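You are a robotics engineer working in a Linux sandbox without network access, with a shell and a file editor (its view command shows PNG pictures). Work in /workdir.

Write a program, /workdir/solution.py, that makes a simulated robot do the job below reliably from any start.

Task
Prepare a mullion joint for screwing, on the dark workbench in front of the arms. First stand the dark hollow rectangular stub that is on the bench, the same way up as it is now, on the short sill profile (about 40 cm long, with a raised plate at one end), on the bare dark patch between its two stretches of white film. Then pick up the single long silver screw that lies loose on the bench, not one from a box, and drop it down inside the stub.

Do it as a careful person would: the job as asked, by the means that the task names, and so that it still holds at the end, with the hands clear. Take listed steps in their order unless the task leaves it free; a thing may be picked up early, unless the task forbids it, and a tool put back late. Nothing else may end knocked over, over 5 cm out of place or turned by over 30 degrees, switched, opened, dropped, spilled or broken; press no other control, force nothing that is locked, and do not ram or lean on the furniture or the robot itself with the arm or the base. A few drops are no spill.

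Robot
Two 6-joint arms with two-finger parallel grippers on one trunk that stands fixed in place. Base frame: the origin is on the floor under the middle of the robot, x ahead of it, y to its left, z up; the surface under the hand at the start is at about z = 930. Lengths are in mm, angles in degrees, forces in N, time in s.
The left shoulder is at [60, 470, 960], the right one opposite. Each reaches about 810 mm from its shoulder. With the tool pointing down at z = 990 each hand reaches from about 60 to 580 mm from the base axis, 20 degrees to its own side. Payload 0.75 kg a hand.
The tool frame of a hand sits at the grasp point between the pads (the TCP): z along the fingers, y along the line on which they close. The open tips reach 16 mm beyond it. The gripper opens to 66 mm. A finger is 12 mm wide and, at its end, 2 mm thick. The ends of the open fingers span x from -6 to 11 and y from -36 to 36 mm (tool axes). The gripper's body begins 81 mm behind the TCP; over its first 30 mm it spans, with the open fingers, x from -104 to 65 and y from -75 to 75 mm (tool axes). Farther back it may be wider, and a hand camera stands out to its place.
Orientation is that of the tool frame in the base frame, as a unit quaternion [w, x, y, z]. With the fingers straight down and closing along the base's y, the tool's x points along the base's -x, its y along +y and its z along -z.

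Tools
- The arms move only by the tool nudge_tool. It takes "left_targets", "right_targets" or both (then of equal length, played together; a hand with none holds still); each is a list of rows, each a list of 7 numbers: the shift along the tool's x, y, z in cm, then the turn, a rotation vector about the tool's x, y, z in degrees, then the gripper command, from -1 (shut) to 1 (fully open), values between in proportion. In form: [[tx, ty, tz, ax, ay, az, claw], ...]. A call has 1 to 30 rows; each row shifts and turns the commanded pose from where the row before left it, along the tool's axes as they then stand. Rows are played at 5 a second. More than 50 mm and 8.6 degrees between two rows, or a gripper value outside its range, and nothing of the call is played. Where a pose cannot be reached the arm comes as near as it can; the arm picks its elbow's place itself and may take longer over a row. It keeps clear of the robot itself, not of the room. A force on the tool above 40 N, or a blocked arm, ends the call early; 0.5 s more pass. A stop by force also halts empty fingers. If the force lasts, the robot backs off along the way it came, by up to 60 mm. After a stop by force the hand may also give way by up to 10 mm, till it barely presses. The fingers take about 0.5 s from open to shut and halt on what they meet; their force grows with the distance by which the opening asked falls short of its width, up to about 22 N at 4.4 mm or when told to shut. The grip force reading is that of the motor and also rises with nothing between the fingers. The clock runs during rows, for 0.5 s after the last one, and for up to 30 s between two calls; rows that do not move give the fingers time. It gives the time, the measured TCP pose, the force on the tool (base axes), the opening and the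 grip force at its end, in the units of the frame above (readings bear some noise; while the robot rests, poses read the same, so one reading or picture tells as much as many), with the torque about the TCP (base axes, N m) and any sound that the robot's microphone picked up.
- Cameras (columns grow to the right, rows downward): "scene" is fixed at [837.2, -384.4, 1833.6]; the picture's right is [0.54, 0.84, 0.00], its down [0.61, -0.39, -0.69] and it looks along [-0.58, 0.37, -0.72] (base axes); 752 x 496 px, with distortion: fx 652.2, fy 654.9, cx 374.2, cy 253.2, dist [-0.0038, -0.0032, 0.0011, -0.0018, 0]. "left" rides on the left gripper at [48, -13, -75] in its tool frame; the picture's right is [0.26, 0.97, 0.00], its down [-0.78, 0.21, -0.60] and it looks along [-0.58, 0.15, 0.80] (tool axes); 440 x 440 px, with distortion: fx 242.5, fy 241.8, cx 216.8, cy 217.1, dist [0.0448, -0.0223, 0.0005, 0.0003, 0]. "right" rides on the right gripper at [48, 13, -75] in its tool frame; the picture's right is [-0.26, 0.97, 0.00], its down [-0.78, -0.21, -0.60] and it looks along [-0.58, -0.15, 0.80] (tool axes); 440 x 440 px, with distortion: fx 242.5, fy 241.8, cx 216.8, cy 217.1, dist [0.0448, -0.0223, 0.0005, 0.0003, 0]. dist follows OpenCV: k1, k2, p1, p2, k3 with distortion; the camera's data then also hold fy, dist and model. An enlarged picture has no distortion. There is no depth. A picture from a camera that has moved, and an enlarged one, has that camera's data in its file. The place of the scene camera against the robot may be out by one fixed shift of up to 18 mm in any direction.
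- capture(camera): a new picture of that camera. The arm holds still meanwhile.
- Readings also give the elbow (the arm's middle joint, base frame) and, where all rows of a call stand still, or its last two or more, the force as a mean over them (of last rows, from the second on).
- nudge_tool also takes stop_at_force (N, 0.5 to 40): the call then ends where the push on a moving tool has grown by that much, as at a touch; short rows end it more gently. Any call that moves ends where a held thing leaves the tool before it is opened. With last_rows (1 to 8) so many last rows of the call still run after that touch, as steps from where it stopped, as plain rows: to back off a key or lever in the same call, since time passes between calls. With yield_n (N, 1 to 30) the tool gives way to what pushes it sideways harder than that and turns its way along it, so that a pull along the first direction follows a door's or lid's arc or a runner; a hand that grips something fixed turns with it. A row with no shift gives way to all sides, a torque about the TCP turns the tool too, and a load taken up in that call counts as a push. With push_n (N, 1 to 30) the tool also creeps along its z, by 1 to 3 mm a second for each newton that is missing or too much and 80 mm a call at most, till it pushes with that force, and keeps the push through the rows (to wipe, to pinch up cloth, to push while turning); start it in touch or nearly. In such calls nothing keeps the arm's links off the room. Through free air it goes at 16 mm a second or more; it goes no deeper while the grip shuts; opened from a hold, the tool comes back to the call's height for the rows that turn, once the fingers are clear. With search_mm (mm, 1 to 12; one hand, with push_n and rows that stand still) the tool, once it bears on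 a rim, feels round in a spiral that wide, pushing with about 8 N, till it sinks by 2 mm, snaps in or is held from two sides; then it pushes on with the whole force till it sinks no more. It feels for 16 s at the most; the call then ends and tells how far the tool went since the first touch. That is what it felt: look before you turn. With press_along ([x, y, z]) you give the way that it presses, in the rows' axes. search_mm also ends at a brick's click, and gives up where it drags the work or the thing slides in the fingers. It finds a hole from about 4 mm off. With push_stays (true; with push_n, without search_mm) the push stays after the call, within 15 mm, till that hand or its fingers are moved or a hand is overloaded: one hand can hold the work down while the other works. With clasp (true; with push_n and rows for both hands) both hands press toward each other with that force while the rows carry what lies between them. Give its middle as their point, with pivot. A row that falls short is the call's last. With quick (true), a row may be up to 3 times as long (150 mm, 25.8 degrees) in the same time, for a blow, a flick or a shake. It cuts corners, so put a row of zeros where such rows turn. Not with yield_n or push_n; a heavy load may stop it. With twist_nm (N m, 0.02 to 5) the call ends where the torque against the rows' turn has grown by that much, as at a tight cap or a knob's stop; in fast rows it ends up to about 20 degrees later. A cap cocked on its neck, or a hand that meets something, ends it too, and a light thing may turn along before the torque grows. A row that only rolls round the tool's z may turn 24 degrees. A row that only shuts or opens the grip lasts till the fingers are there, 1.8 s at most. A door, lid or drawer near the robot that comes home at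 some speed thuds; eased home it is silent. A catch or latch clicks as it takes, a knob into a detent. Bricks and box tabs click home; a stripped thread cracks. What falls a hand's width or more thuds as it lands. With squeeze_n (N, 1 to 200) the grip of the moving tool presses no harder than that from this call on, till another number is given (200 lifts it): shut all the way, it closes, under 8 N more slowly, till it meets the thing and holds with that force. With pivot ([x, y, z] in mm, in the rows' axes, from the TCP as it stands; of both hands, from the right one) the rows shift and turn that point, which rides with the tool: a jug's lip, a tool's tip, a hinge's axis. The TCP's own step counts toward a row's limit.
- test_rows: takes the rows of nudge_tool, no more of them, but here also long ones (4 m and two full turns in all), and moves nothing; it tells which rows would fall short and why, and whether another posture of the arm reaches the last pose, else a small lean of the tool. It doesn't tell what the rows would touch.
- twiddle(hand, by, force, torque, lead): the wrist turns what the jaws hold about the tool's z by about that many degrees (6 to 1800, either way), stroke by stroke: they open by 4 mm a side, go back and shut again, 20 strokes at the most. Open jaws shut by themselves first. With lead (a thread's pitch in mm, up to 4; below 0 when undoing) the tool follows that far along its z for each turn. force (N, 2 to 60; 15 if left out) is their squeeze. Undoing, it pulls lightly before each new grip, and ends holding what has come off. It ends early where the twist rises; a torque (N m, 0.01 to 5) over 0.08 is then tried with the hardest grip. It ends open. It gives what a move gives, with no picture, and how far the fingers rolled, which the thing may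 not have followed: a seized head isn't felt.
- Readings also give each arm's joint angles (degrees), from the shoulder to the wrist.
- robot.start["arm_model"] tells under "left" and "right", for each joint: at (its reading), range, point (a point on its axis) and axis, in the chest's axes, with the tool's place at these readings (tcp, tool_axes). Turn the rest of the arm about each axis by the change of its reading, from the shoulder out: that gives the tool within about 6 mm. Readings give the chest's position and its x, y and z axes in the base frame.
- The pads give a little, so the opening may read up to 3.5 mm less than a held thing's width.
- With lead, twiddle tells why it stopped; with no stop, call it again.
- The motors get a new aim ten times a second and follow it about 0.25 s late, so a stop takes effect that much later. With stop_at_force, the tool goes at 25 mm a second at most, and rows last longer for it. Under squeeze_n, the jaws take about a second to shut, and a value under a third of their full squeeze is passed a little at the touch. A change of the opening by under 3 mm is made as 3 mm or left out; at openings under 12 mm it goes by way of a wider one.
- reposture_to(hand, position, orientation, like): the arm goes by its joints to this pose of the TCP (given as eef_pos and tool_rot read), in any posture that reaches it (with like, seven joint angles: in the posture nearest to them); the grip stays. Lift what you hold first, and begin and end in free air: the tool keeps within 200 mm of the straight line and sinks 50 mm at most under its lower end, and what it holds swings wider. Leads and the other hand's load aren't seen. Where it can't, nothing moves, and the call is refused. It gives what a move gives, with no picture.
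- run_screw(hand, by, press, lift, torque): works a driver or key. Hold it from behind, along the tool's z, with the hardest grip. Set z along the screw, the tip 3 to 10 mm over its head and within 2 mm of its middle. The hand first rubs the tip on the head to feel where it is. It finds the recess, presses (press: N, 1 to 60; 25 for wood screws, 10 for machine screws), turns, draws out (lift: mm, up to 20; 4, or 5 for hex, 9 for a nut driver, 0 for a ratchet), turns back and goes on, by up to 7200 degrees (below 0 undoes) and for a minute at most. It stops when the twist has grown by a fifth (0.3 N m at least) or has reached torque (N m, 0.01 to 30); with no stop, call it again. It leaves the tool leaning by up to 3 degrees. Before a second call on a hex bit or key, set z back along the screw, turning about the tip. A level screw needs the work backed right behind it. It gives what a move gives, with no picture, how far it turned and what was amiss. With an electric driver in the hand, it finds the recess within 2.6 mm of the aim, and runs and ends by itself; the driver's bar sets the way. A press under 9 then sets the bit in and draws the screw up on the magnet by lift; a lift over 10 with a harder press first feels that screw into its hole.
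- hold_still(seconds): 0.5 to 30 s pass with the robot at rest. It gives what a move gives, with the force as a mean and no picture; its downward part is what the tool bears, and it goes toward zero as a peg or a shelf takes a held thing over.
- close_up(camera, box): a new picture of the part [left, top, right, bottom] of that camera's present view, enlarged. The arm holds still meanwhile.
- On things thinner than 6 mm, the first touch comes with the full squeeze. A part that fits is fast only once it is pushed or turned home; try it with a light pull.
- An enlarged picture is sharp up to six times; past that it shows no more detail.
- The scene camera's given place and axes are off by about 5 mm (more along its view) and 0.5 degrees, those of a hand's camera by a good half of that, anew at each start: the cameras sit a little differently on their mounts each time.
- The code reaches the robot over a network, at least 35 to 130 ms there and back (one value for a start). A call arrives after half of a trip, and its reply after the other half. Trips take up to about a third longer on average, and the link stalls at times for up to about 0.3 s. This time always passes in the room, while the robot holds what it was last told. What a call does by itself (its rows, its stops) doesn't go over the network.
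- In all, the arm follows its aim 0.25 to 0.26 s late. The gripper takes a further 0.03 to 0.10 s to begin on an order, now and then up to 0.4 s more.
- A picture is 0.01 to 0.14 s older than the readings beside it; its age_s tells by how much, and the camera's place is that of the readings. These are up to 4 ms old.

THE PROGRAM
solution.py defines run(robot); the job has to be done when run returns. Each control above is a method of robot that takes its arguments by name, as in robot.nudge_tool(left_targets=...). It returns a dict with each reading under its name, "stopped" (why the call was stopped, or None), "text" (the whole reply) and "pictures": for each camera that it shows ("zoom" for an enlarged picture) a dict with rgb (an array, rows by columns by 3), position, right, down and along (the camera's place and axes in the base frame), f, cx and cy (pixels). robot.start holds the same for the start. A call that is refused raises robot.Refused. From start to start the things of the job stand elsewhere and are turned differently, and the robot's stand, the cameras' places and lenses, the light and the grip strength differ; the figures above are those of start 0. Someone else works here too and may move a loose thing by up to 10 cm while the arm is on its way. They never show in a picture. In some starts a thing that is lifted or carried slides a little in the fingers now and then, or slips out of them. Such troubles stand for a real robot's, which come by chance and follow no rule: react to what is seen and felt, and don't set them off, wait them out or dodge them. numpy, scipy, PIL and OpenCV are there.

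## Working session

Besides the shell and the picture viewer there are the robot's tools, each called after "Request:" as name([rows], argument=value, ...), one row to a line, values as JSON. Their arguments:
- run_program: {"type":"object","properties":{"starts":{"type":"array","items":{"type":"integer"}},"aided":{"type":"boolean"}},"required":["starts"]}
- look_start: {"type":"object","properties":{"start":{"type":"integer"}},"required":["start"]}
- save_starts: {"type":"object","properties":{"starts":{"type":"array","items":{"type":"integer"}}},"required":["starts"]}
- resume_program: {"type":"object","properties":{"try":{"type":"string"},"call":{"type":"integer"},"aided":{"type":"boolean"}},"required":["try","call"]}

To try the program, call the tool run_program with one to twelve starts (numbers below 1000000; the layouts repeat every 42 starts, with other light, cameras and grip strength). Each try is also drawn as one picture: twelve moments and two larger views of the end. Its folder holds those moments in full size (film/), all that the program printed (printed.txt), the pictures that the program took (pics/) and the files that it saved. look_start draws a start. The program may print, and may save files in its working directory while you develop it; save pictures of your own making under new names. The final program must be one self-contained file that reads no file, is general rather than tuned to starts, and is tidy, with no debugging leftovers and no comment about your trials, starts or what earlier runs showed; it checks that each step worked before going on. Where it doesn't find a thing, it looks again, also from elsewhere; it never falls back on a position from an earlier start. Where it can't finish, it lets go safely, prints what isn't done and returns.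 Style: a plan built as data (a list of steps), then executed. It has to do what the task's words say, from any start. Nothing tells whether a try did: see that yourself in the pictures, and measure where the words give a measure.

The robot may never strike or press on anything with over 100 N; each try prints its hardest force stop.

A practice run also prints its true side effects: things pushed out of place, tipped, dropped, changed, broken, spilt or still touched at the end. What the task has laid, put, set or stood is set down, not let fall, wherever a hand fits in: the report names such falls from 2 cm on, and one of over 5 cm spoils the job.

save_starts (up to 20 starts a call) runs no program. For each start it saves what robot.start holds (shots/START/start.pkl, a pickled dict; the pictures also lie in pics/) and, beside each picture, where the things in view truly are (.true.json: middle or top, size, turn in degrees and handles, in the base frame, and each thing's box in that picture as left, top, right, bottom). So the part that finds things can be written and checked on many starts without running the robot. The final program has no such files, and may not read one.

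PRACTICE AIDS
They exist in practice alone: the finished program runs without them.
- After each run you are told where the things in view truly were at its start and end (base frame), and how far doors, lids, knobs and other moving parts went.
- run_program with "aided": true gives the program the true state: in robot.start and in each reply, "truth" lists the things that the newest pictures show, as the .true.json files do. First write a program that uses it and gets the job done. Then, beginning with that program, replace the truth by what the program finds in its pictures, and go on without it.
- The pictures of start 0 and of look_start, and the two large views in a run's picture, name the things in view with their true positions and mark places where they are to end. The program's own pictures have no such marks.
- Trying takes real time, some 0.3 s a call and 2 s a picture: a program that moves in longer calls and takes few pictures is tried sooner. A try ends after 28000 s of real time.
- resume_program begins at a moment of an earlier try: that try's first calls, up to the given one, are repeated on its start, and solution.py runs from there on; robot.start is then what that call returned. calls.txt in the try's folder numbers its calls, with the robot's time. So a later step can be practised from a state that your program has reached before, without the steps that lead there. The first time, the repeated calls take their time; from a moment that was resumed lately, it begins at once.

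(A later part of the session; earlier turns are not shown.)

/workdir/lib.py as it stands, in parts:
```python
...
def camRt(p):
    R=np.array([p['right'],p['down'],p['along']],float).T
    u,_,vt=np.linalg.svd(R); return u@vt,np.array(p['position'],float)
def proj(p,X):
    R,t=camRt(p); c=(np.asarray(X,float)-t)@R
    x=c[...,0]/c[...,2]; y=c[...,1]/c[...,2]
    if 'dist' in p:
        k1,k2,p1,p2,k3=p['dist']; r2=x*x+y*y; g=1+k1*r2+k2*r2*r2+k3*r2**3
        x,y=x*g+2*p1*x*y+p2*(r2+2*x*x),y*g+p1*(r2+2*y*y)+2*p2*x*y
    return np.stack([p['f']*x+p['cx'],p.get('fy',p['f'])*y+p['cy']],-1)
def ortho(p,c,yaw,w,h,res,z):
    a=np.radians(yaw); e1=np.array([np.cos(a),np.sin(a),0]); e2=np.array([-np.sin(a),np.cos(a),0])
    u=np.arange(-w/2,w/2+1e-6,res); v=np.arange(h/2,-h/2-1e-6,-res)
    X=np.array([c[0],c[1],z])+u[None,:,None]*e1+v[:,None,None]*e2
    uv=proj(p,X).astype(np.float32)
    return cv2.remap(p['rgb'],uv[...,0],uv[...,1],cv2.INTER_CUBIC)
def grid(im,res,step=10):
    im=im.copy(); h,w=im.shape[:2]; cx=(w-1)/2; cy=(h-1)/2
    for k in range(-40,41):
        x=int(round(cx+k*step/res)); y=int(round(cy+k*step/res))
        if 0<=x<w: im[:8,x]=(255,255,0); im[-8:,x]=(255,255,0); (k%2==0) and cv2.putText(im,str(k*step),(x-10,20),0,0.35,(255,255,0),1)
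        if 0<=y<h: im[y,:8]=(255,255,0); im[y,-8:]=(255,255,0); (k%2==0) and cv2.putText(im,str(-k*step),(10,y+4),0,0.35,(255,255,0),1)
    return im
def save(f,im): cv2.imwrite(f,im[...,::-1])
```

View /workdir/v/a.png

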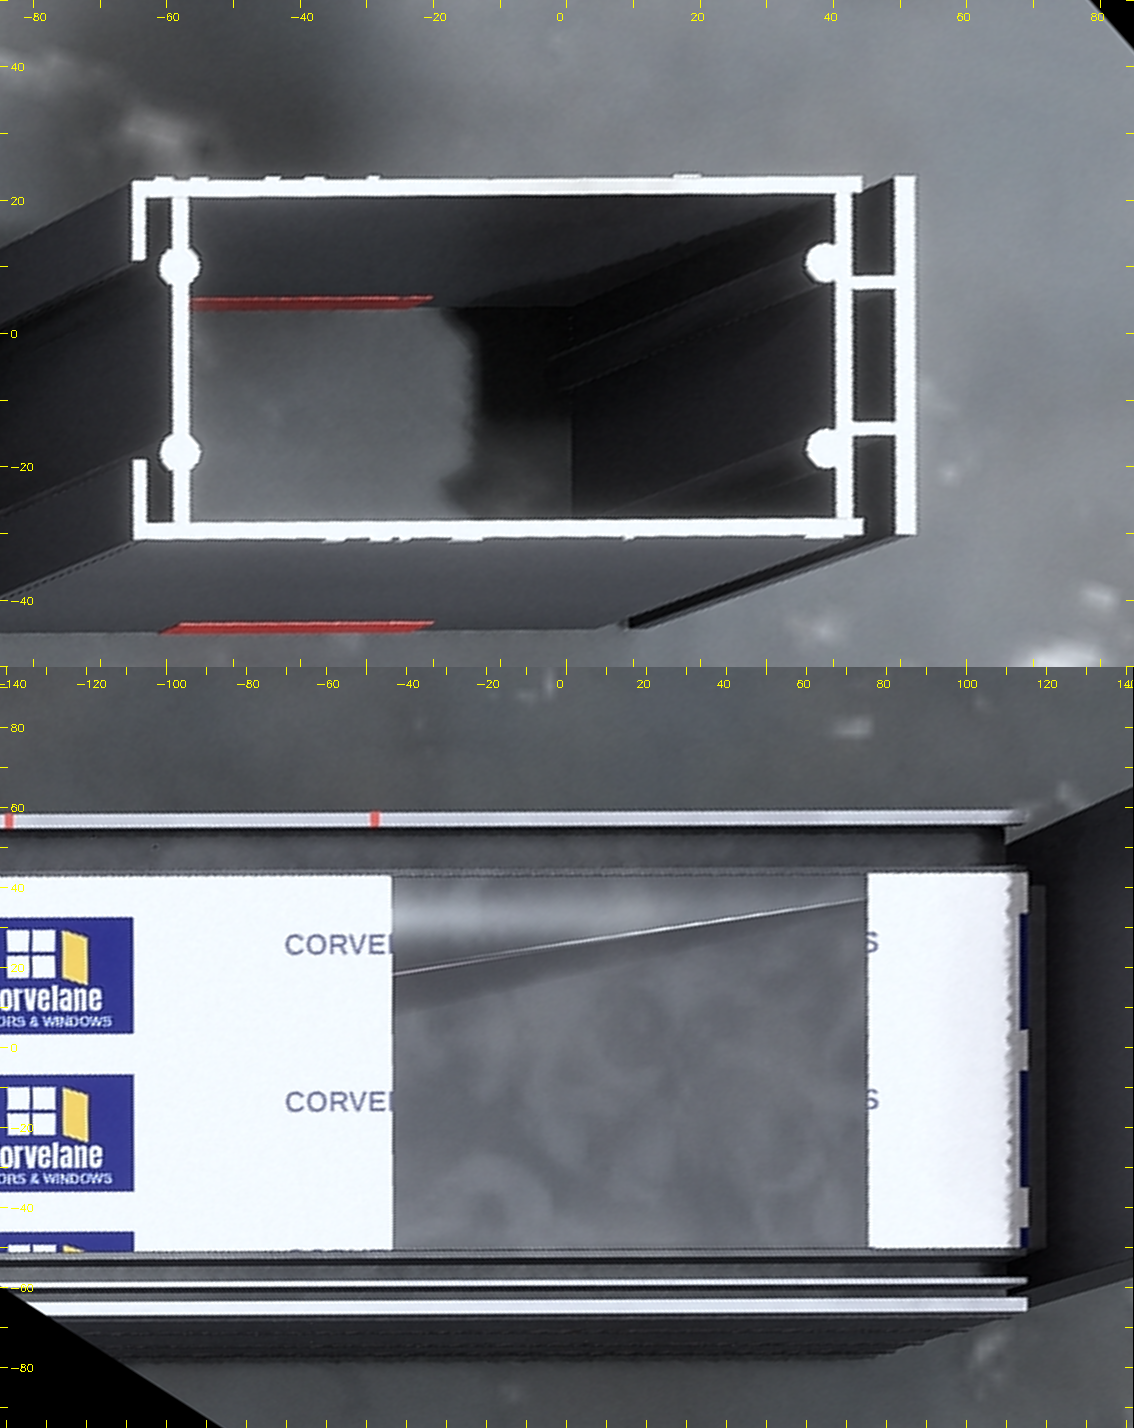

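```bash
cd /workdir; cat > head.py <<'E'
import numpy as np, pickle, time
from scipy.spatial.transform import Rotation as Rot
LOG=[]
def quat2R(q): return Rot.from_quat([q[1],q[2],q[3],q[0]]).as_matrix()
DOWN=np.diag([-1.,1.,-1.])
def ori(yaw,lean,roll=0): return Rot.from_euler('ZYX',[yaw,-lean,roll],degrees=True).as_matrix()@DOWN
def rows_to(p0,R0,p1,R1,claw,step=40,astep=8):
    rv=Rot.from_matrix(R0.T@R1).as_rotvec()
    n=int(max(1,np.ceil(np.linalg.norm(p1-p0)/step),np.ceil(np.degrees(np.linalg.norm(rv))/astep)))
    rows=[];R=R0
    for i in range(n):
        rows.append(list(R.T@(p1-p0)/n/10)+list(np.degrees(rv)/n)+[claw])
        R=R@Rot.from_rotvec(rv/n).as_matrix()
    return [[float(x) for x in r] for r in rows]
class X:
    def __init__(s,robot):
        s.r=robot; s.cmd={h:(np.array(robot.start[h+'_eef_pos']),quat2R(robot.start[h+'_tool_rot'])) for h in('left','right')}
        s.last=robot.start; LOG.append(('start',robot.start,None))
    def log(s,tag,r,h=None):
        if h:
            s.last=r
            print(tag,r['time_s'],r[h+'_eef_pos'],'ang %.1f'%np.degrees(Rot.from_matrix(quat2R(r[h+'_tool_rot']).T@s.cmd[h][1]).magnitude()),r[h+'_ft_force'],r[h+'_joint angles'],r[h+'_opening'],r[h+'_finger_force'],r['stopped'])
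        LOG.append((tag,r,s.last)); return r
    def go(s,h,p,R,claw=1,step=40,**kw):
        p=np.array(p,float); rows=rows_to(*s.cmd[h],p,R,claw,step)
        s.cmd[h]=(p,R)
        for i in range(0,len(rows),30): r=s.r.nudge_tool(**{h+'_targets':rows[i:i+30]},**kw)
        return s.log('go %s %s'%(h,np.round(p,1)),r,h)
    def cap(s,c,tag=''): return s.log('cap '+c+tag,s.r.capture(camera=c))
    def zoom(s,c,b,tag=''): return s.log('zoom '+c+tag,s.r.close_up(camera=c,box=[int(x) for x in b]))
    def done(s): pickle.dump(LOG,open('log.pkl','wb'))
E
cat head.py > solution.py; cat >> solution.py <<'E'
def run(robot):
    x=X(robot)
    x.go('left',[380,150,1120],ori(0,0))
    x.go('right',[380,-150,1190],ori(90,55))
    x.cap('right'); x.zoom('right',[110,110,330,330]); x.zoom('scene',[350,50,650,350])
    x.go('left',[380,150,1120],ori(-90,0))
    x.cap('right'); x.zoom('right',[110,110,330,330]); x.zoom('scene',[350,50,650,350])
    x.go('left',[380,150,1120],ori(90,0))
    x.cap('right'); x.zoom('right',[110,110,330,330]); x.zoom('scene',[350,50,650,350])
    x.done()
E
```

```text
(no output)
```

Request:
run_program(starts=[0])

```text
start 0: the program ran to its end; ended at 15 s after 13 calls; force stops 0; side effects: none; picture: runs/005_start0/film.png
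truly, at the start (base frame, mm): grey mullion stub middle [367.0, 192.0, 955.0], turned 106.0 degrees; sill profile top top [550.0, 240.0, 975.0], turned 180.0 degrees; long screw middle [442.0, 63.0, 934.0], turned -80.0 degrees; grey mullion stub bore top [368.0, 188.0, 930.0], turned 106.0 degrees; black-topped battery middle [575.0, -473.0, 953.0], turned -95.0 degrees; sill end channel middle [548.0, 354.0, 959.0], slid to 9.0 (shut 0.0, open 20.0); scrap tin middle [560.0, -330.0, 960.0], turned -180.0 degrees; short sill profile middle [550.0, 150.0, 952.0], turned 180.0 degrees; front sill screw middle [550.0, 50.0, 964.0], turned 180.0 degrees; battery charger plug middle [690.0, -637.0, 1060.0], turned -180.0 degrees; second connector far cheek middle [630.0, 481.0, 947.0], slid to 3.2 (shut 0.0, open 3.0)
truly, at the end (base frame, mm): grey mullion stub middle [367.0, 192.0, 955.0], turned 106.0 degrees; sill profile top top [550.0, 240.0, 975.0], turned 180.0 degrees; long screw middle [442.0, 63.0, 934.0], turned -80.0 degrees; grey mullion stub bore top [368.0, 188.0, 930.0], turned 106.0 degrees; short sill profile middle [550.0, 150.0, 952.0], turned 180.0 degrees; front sill screw middle [550.0, 50.0, 964.0], turned 180.0 degrees; rear sill screw middle [550.0, -10.0, 964.0], turned 180.0 degrees; sill end channel middle [548.0, 354.0, 959.0], slid to 9.0 (shut 0.0, open 20.0); grey air screwdriver spindle middle [585.0, -69.0, 951.0], turned to 0.0 degrees (shut 0.0, open 360.0); grey air screwdriver middle [673.0, -159.0, 947.0], turned 90.0 degrees
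truly, parts that move: sill end channel slides from 0 (shut) to 20 (open) mm: 9 at the start, 9 to 9 on the way, 9 at the end; second connector far cheek slides from 0 (shut) to 3 (open) mm: 3.2 at the start, 3.2 to 3.2 on the way, 3.2 at the end; grey air screwdriver spindle turns from 0 (shut) to 360 (open) degrees: 0 at the start, 0 to 0 on the way, 0 at the end
go left [ 380.  150. 1120.] 1.6 [378.5, 152.8, 1121.0] ang 0.4 [-15.3, 15.8, -15.3] [45.0, 22.7, 0.0, 46.4, -0.1, 111.4, 44.7] 65.9 0.0 None
go right [ 380. -150. 1190.] 4.8 [379.5, -153.5, 1186.3] ang 1.1 [-13.8, -7.6, -9.8] [26.0, -0.4, 0.0, 82.1, 48.8, 74.3, -67.0] 65.9 0.0 None
go left [ 380.  150. 1120.] 8.4 [379.7, 149.9, 1120.5] ang 0.5 [-7.4, 8.3, -6.3] [45.1, 23.3, 0.0, 45.5, -0.1, 111.4, -44.6] 65.9 0.0 None
go left [ 380.  150. 1120.] 14.1 [379.9, 150.2, 1120.7] ang 0.4 [-11.8, 12.0, -10.2] [45.1, 23.4, 0.0, 45.4, -0.2, 111.5, 134.8] 65.9 0.0 None
```

```bash
cd /workdir; python3 - <<'E'
from lib import *
L=pickle.load(open('runs/005_start0/log.pkl','rb'))
def quat2R(q): return Rot.from_quat([q[1],q[2],q[3],q[0]]).as_matrix()
ims=[]
for t,r,l in L:
    if t=='cap right':
        p=r['pictures']['right']; p=dict(p); p['rgb']=(255*(p['rgb']/255.)**0.55).astype(np.uint8)
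        im=cv2.resize(p['rgb'],None,fx=1.4,fy=1.4,interpolation=cv2.INTER_CUBIC); ims.append(im)
ims2=[]
for t,r,l in L:
    if t=='zoom scene':
        p=r['pictures']['zoom']; im=(255*(p['rgb']/255.)**0.55).astype(np.uint8); ims2.append(cv2.resize(im,(616,616)))
save('v/a.png',np.vstack([np.hstack(ims),np.hstack(ims2)]))
E
```

```text
(no output)
```

View /workdir/v/a.png

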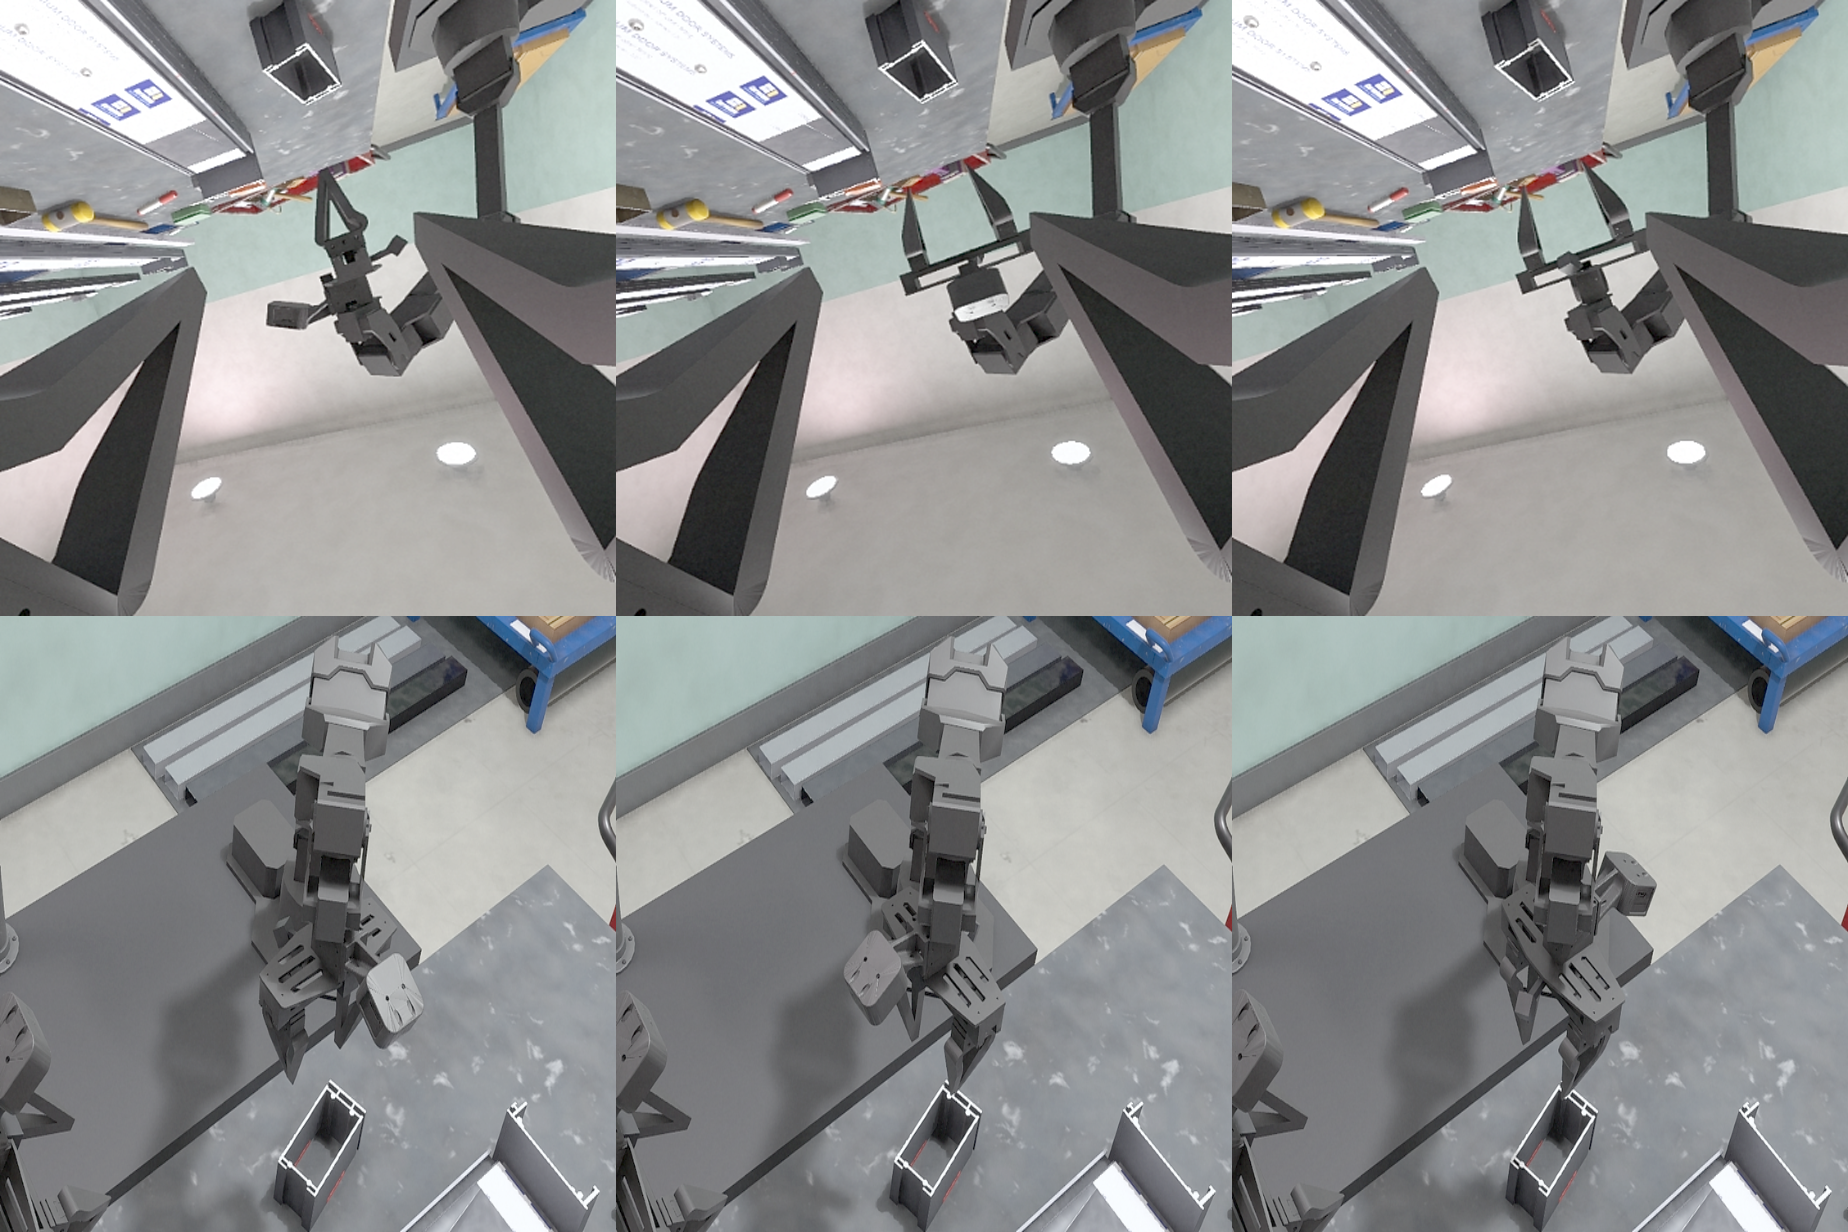

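```bash
cd /workdir; cat >> lib.py <<'E'
def quat2R(q): return Rot.from_quat([q[1],q[2],q[3],q[0]]).as_matrix()
def plane(p,o,e1,e2,w,h,res):
    u=np.arange(-w/2,w/2+1e-6,res); v=np.arange(h/2,-h/2-1e-6,-res)
    X=np.array(o)+u[None,:,None]*e1+v[:,None,None]*e2
    uv=proj(p,X).astype(np.float32)
    return cv2.remap(p['rgb'],uv[...,0],uv[...,1],cv2.INTER_CUBIC)
def gam(im,g=0.55): return (255*(im/255.)**g).astype(np.uint8)
E
python3 - <<'E'
from lib import *
L=pickle.load(open('runs/005_start0/log.pkl','rb'))
Z=[(r['pictures']['zoom'],l) for t,r,l in L if t=='zoom right']
out=[]
for k,ax in ((0,0),(2,1)):
    p,l=Z[k]; R=quat2R(l['left_tool_rot']); t=np.array(l['left_eef_pos'])
    o=t-100*R[:,2]
    out.append(grid(gam(plane(p,o,R[:,ax],-R[:,2],260,280,0.3),0.45),0.3))
save('v/a.png',np.hstack(out))
E
```

```text
(no output)
```

View /workdir/v/a.png

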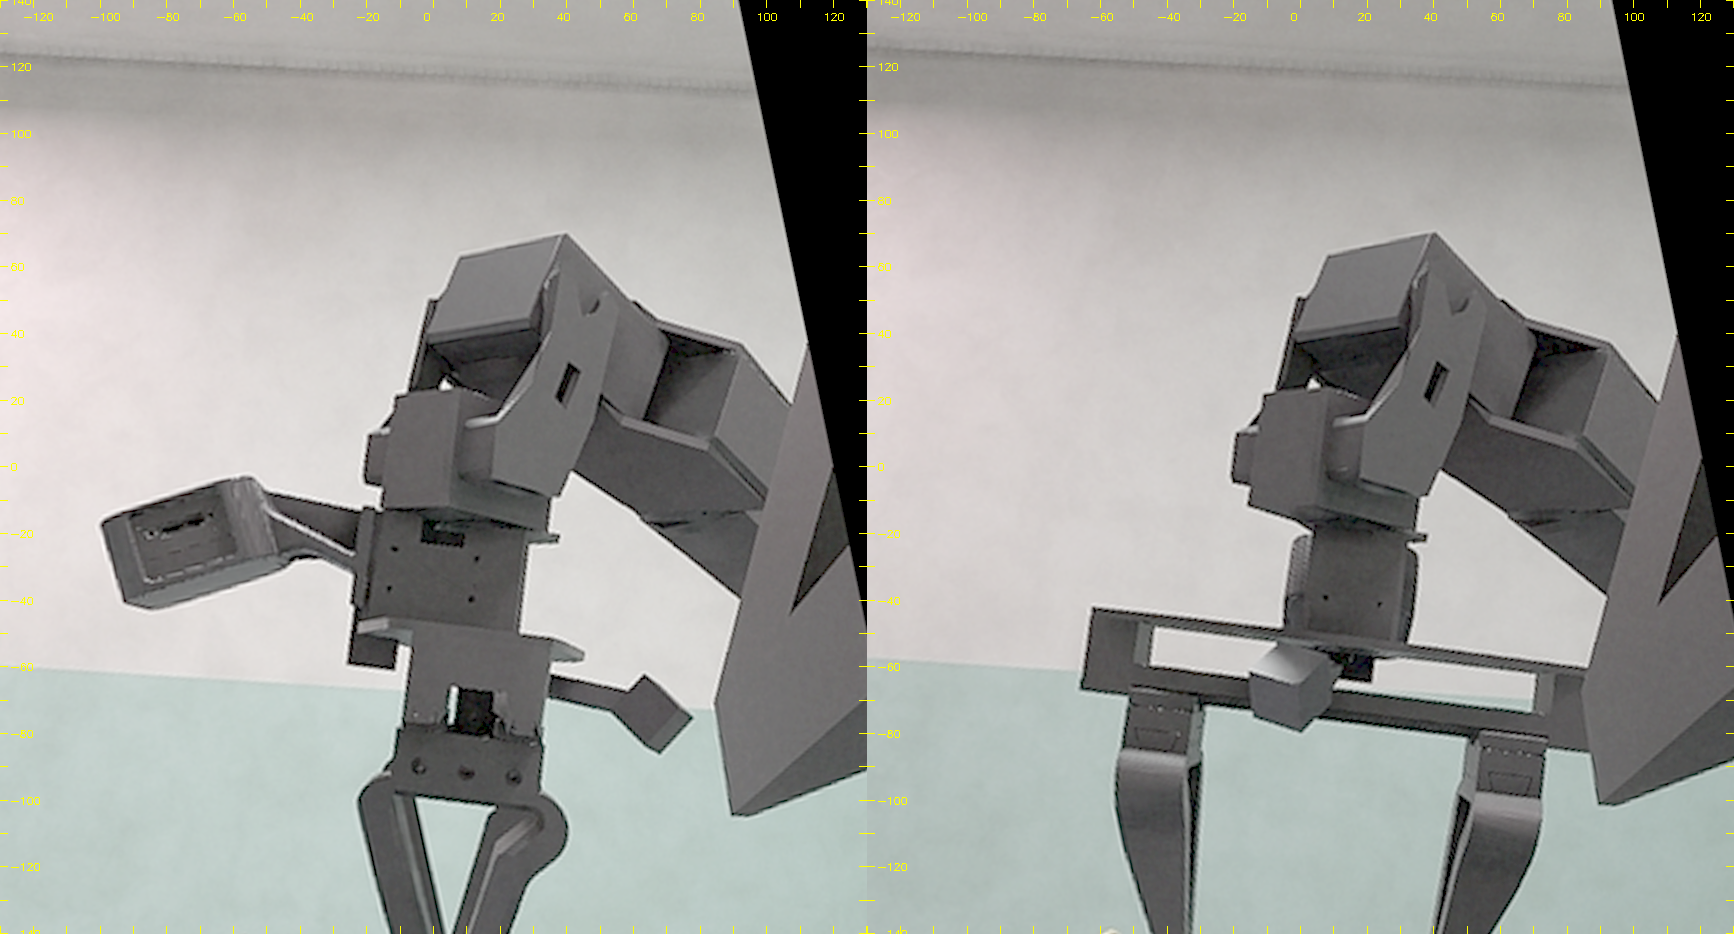

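```bash
cd /workdir; python3 - <<'E'
from lib import *
ims=[]
for s,h in ((9,'left'),(0,'left'),(2,'right'),(6,'right')):
    d=pickle.load(open(f'shots/{s}/start.pkl','rb')); p=d['pictures'][h]
    R=quat2R(d[h+'_tool_rot']); t=np.array(d[h+'_eef_pos'])
    im=cv2.resize(gam(p['rgb'],0.5),None,fx=2,fy=2,interpolation=cv2.INTER_CUBIC)[200:700].copy()
    for y in(-33,33):
        for x in(-6,6):
            uv=proj(p,t+R@np.array([x,y,16]))*2+0.5-[0,200]; cv2.circle(im,tuple(np.round(uv).astype(int)),3,(255,0,0),-1)
    ims.append(im)
    Rc,tc=camRt(p); print(np.round(R.T@(tc-t),2),np.round(R.T@Rc,4).T.tolist(),p['f'],p['fy'],p['cx'],p['cy'],p['dist'])
save('v/a.png',np.vstack([np.hstack(ims[:2]),np.hstack(ims[2:])]))
E
```

```text
[ 47.92 -13.7  -73.93] [[0.2573, 0.9663, -0.0006], [-0.7758, 0.2062, -0.5963], [-0.5761, 0.1539, 0.8027]] 242.5 241.8 216.8 217.1 [ 0.0448 -0.0223  0.0005  0.0003  0.    ]
[ 47.02 -12.65 -73.4 ] [[0.2555, 0.9668, 0.0], [-0.7766, 0.2052, -0.5957], [-0.5759, 0.1522, 0.8032]] 242.5 241.8 216.8 217.1 [ 0.0448 -0.0223  0.0005  0.0003  0.    ]
[ 48.45  13.4  -74.92] [[-0.255, 0.9669, 0.0019], [-0.7757, -0.2034, -0.5974], [-0.5773, -0.1538, 0.8019]] 242.5 241.8 216.8 217.1 [ 0.0448 -0.0223  0.0005  0.0003  0.    ]
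[ 48.33  12.85 -75.39] [[-0.2572, 0.9664, -0.0023], [-0.7753, -0.2078, -0.5964], [-0.5768, -0.1516, 0.8027]] 242.5 241.8 216.8 217.1 [ 0.0448 -0.0223  0.0005  0.0003  0.    ]
```

View /workdir/v/a.png

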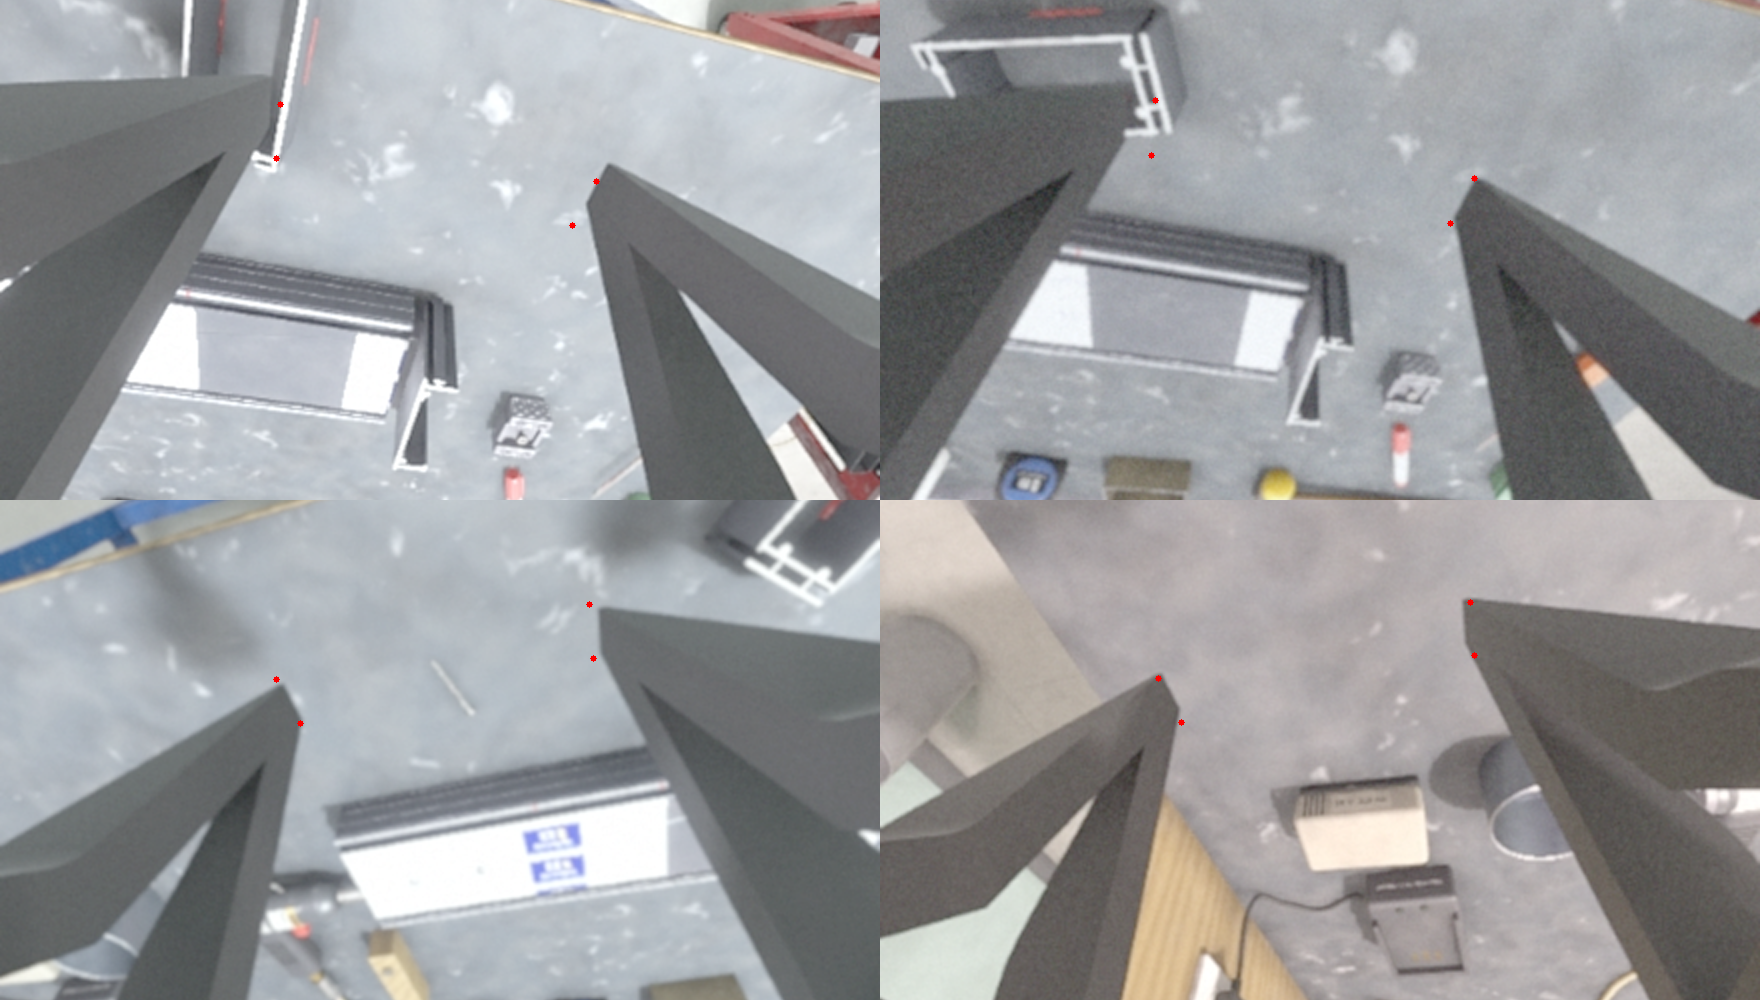

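```bash
cd /workdir; python3 - <<'E'
from lib import *
ims=[]
for s in (1,4,8,3,12,14):
    d=pickle.load(open(f'shots/{s}/start.pkl','rb')); p=d['pictures']['scene']
    g={x['name']:x for x in json.load(open(f'shots/{s}/pics/000_scene.true.json'))['things']}
    c=np.array(g['sill profile top']['top'][:2])+[0,-80]
    ims.append(grid(ortho(p,c,90,560,220,0.7,975),0.7,20))
    print(s,p['position']-[*g['sill profile top']['top']])
save('v/a.png',np.vstack([np.hstack(ims[i:i+2]) for i in (0,2,4)]))
E
```

```text
1 [ 724.4 -211.5  984.9]
4 [290.8  -6.3 718.9]
8 [ 317.7 -191.4  912.6]
3 [-120.3 -979.3  716.8]
12 [344.8 280.8 570.8]
14 [ -6.2 448.1 686.7]
```

View /workdir/v/a.png

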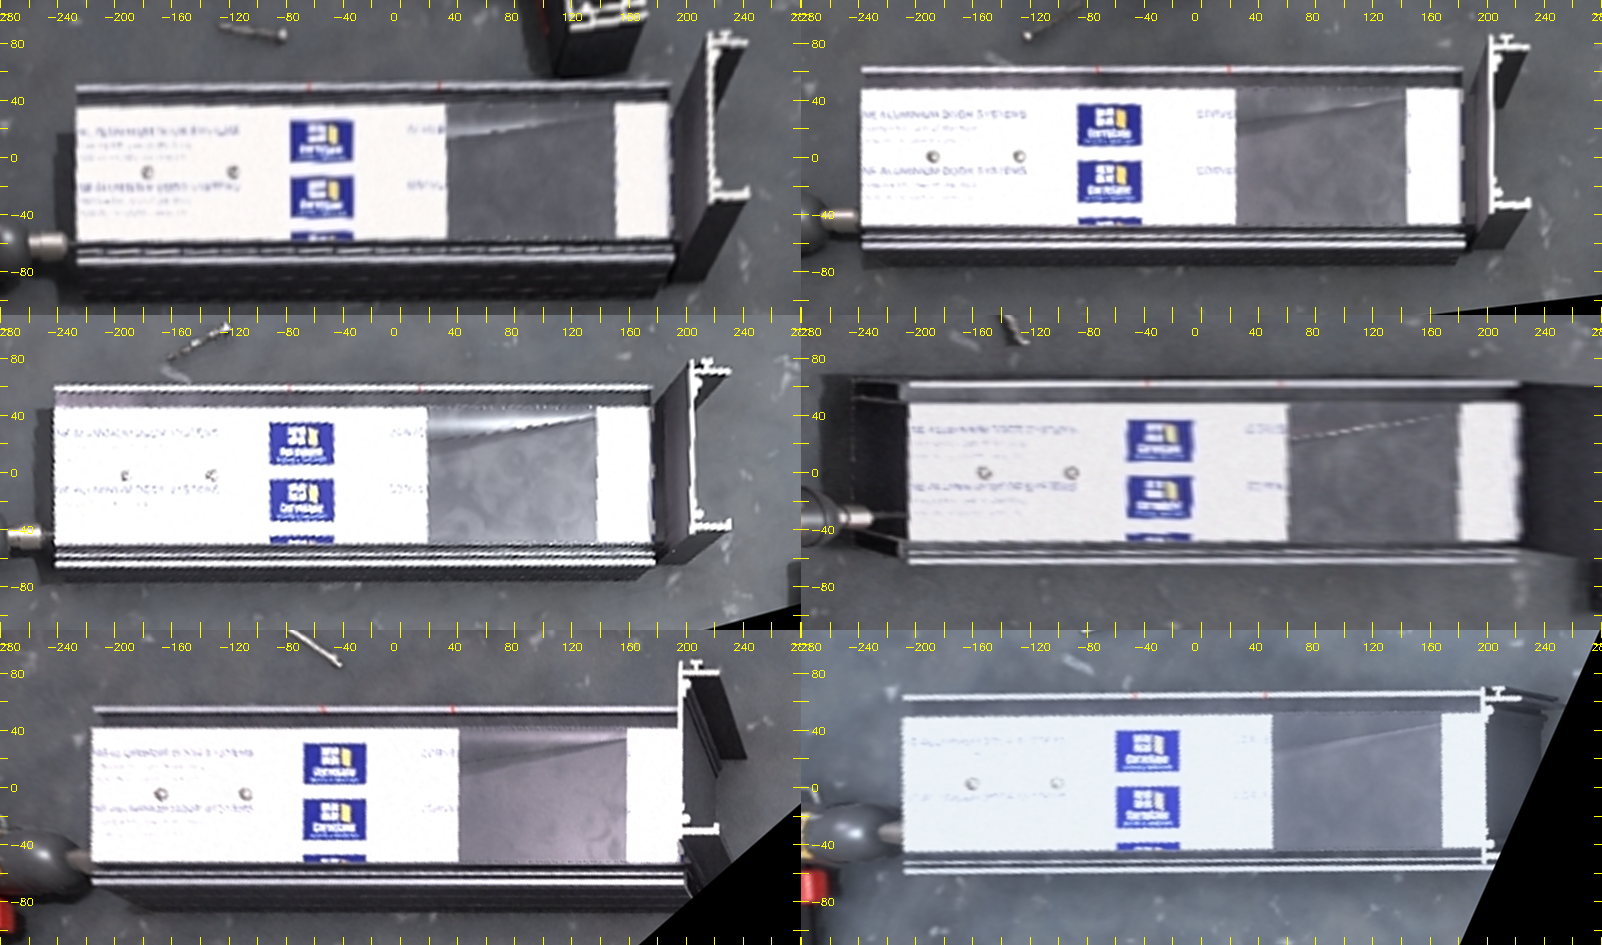

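```bash
cd /workdir; mkdir -p src; cat > src/a_base.py <<'E'
import cv2
import numpy as np
from scipy.spatial.transform import Rotation

# ---------------------------------------------------------------- geometry


def pose(position=(0, 0, 0), rotation=np.eye(3)):
    matrix = np.eye(4)
    matrix[:3, :3], matrix[:3, 3] = rotation, position
    return matrix


def turn(vector):
    """Rotation matrix of a rotation vector in degrees."""
    return cv2.Rodrigues(np.radians(np.asarray(vector, float)))[0]


def turn_of(rotation):
    return np.degrees(Rotation.from_matrix(rotation).as_rotvec())


def flat_pose(x, y, z, yaw):
    return pose((x, y, z), turn((0, 0, yaw)))


def yaw_of(matrix):
    return np.degrees(np.arctan2(matrix[1, 0], matrix[0, 0]))


def wrap(angle, period=360):
    return (angle + period / 2) % period - period / 2


def apply(matrix, points):
    return np.asarray(points, float) @ matrix[:3, :3].T + matrix[:3, 3]


inverse = np.linalg.inv
length = np.linalg.norm
E
python3 - <<'E'
from lib import *
M={'left':[],'right':[]}
for s in range(60):
    d=pickle.load(open(f'shots/{s}/start.pkl','rb'))
    for h in M:
        p=d['pictures'][h]; R=quat2R(d[h+'_tool_rot']); t=np.array(d[h+'_eef_pos']); Rc,tc=camRt(p)
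        M[h].append(np.r_[R.T@(tc-t),(R.T@Rc).T.ravel(),p['f'],p['fy'],p['cx'],p['cy'],p['dist'],d[h+'_opening']])
np.set_printoptions(suppress=True,precision=4,linewidth=200)
for h in M: print(np.mean(M[h],0)); print(np.std(M[h],0))
L=pickle.load(open('runs/004_start0/log.pkl','rb'))
for t,r in L:
    if 'left_eef_pos' in r: l=r
    for k,p in r.get('pictures',{}).items():
        if k=='left' or t in('z4','z5'):
            R=quat2R(l['left_tool_rot']); tt=np.array(l['left_eef_pos']); Rc,tc=camRt(p); print(t,R.T@(tc-tt),(R.T@Rc).T.ravel(),l['left_opening'],p['f'],p['cx'],p['cy'],p['rgb'].shape)
E
```

```text
[ 48.1475 -12.7402 -73.5654   0.2561   0.9666   0.0001  -0.7757   0.2056  -0.5967  -0.5768   0.1527   0.8025 242.5    241.8    216.8    217.1      0.0448  -0.0223   0.0005   0.0003   0.      65.995 ]
[0.7326 0.7723 0.2316 0.0012 0.0003 0.0012 0.0007 0.0011 0.0009 0.0009 0.0013 0.0007 0.     0.     0.     0.     0.     0.     0.     0.     0.     0.0669]
[ 48.2378  12.8299 -75.1464  -0.2562   0.9666   0.0001  -0.7756  -0.2054  -0.5969  -0.5769  -0.153    0.8023 242.5    241.8    216.8    217.1      0.0448  -0.0223   0.0005   0.0003   0.      65.995 ]
[0.2942 0.2562 0.1666 0.0011 0.0003 0.0011 0.0009 0.0012 0.0011 0.0012 0.001  0.0008 0.     0.     0.     0.     0.     0.     0.     0.     0.     0.0669]
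start [ 47.0153 -12.6526 -73.3961] [ 0.2555  0.9668  0.     -0.7766  0.2052 -0.5957 -0.5759  0.1522  0.8032] 65.9 242.5 216.8 217.1 (440, 440, 3)
cap [ 46.0545 -13.2276 -73.497 ] [ 0.256   0.9667 -0.001  -0.7773  0.2053 -0.5947 -0.5747  0.153   0.804 ] 65.9 242.5 216.8 217.1 (440, 440, 3)
z4 [ 45.9578 -13.3276 -73.523 ] [ 0.256   0.9667 -0.0008 -0.7773  0.2054 -0.5946 -0.5746  0.1528  0.804 ] 65.9 447.7 214.2 250.8 (440, 440, 3)
cap [ 46.9738 -12.8678 -73.6534] [ 0.2539  0.9672  0.0005 -0.7761  0.2041 -0.5967 -0.5773  0.1511  0.8025] 0.0 242.5 216.8 217.1 (440, 440, 3)
cap [ 46.3685 -12.7554 -73.6977] [ 0.2549  0.967  -0.0001 -0.7773  0.2049 -0.5948 -0.5751  0.1517  0.8039] 65.9 242.5 216.8 217.1 (440, 440, 3)
z5 [ 46.2686 -12.7556 -73.6983] [ 0.2549  0.967   0.0001 -0.7772  0.2049 -0.595  -0.5753  0.1516  0.8037] 65.9 384.8 245.8 246.4 (440, 440, 3)
```

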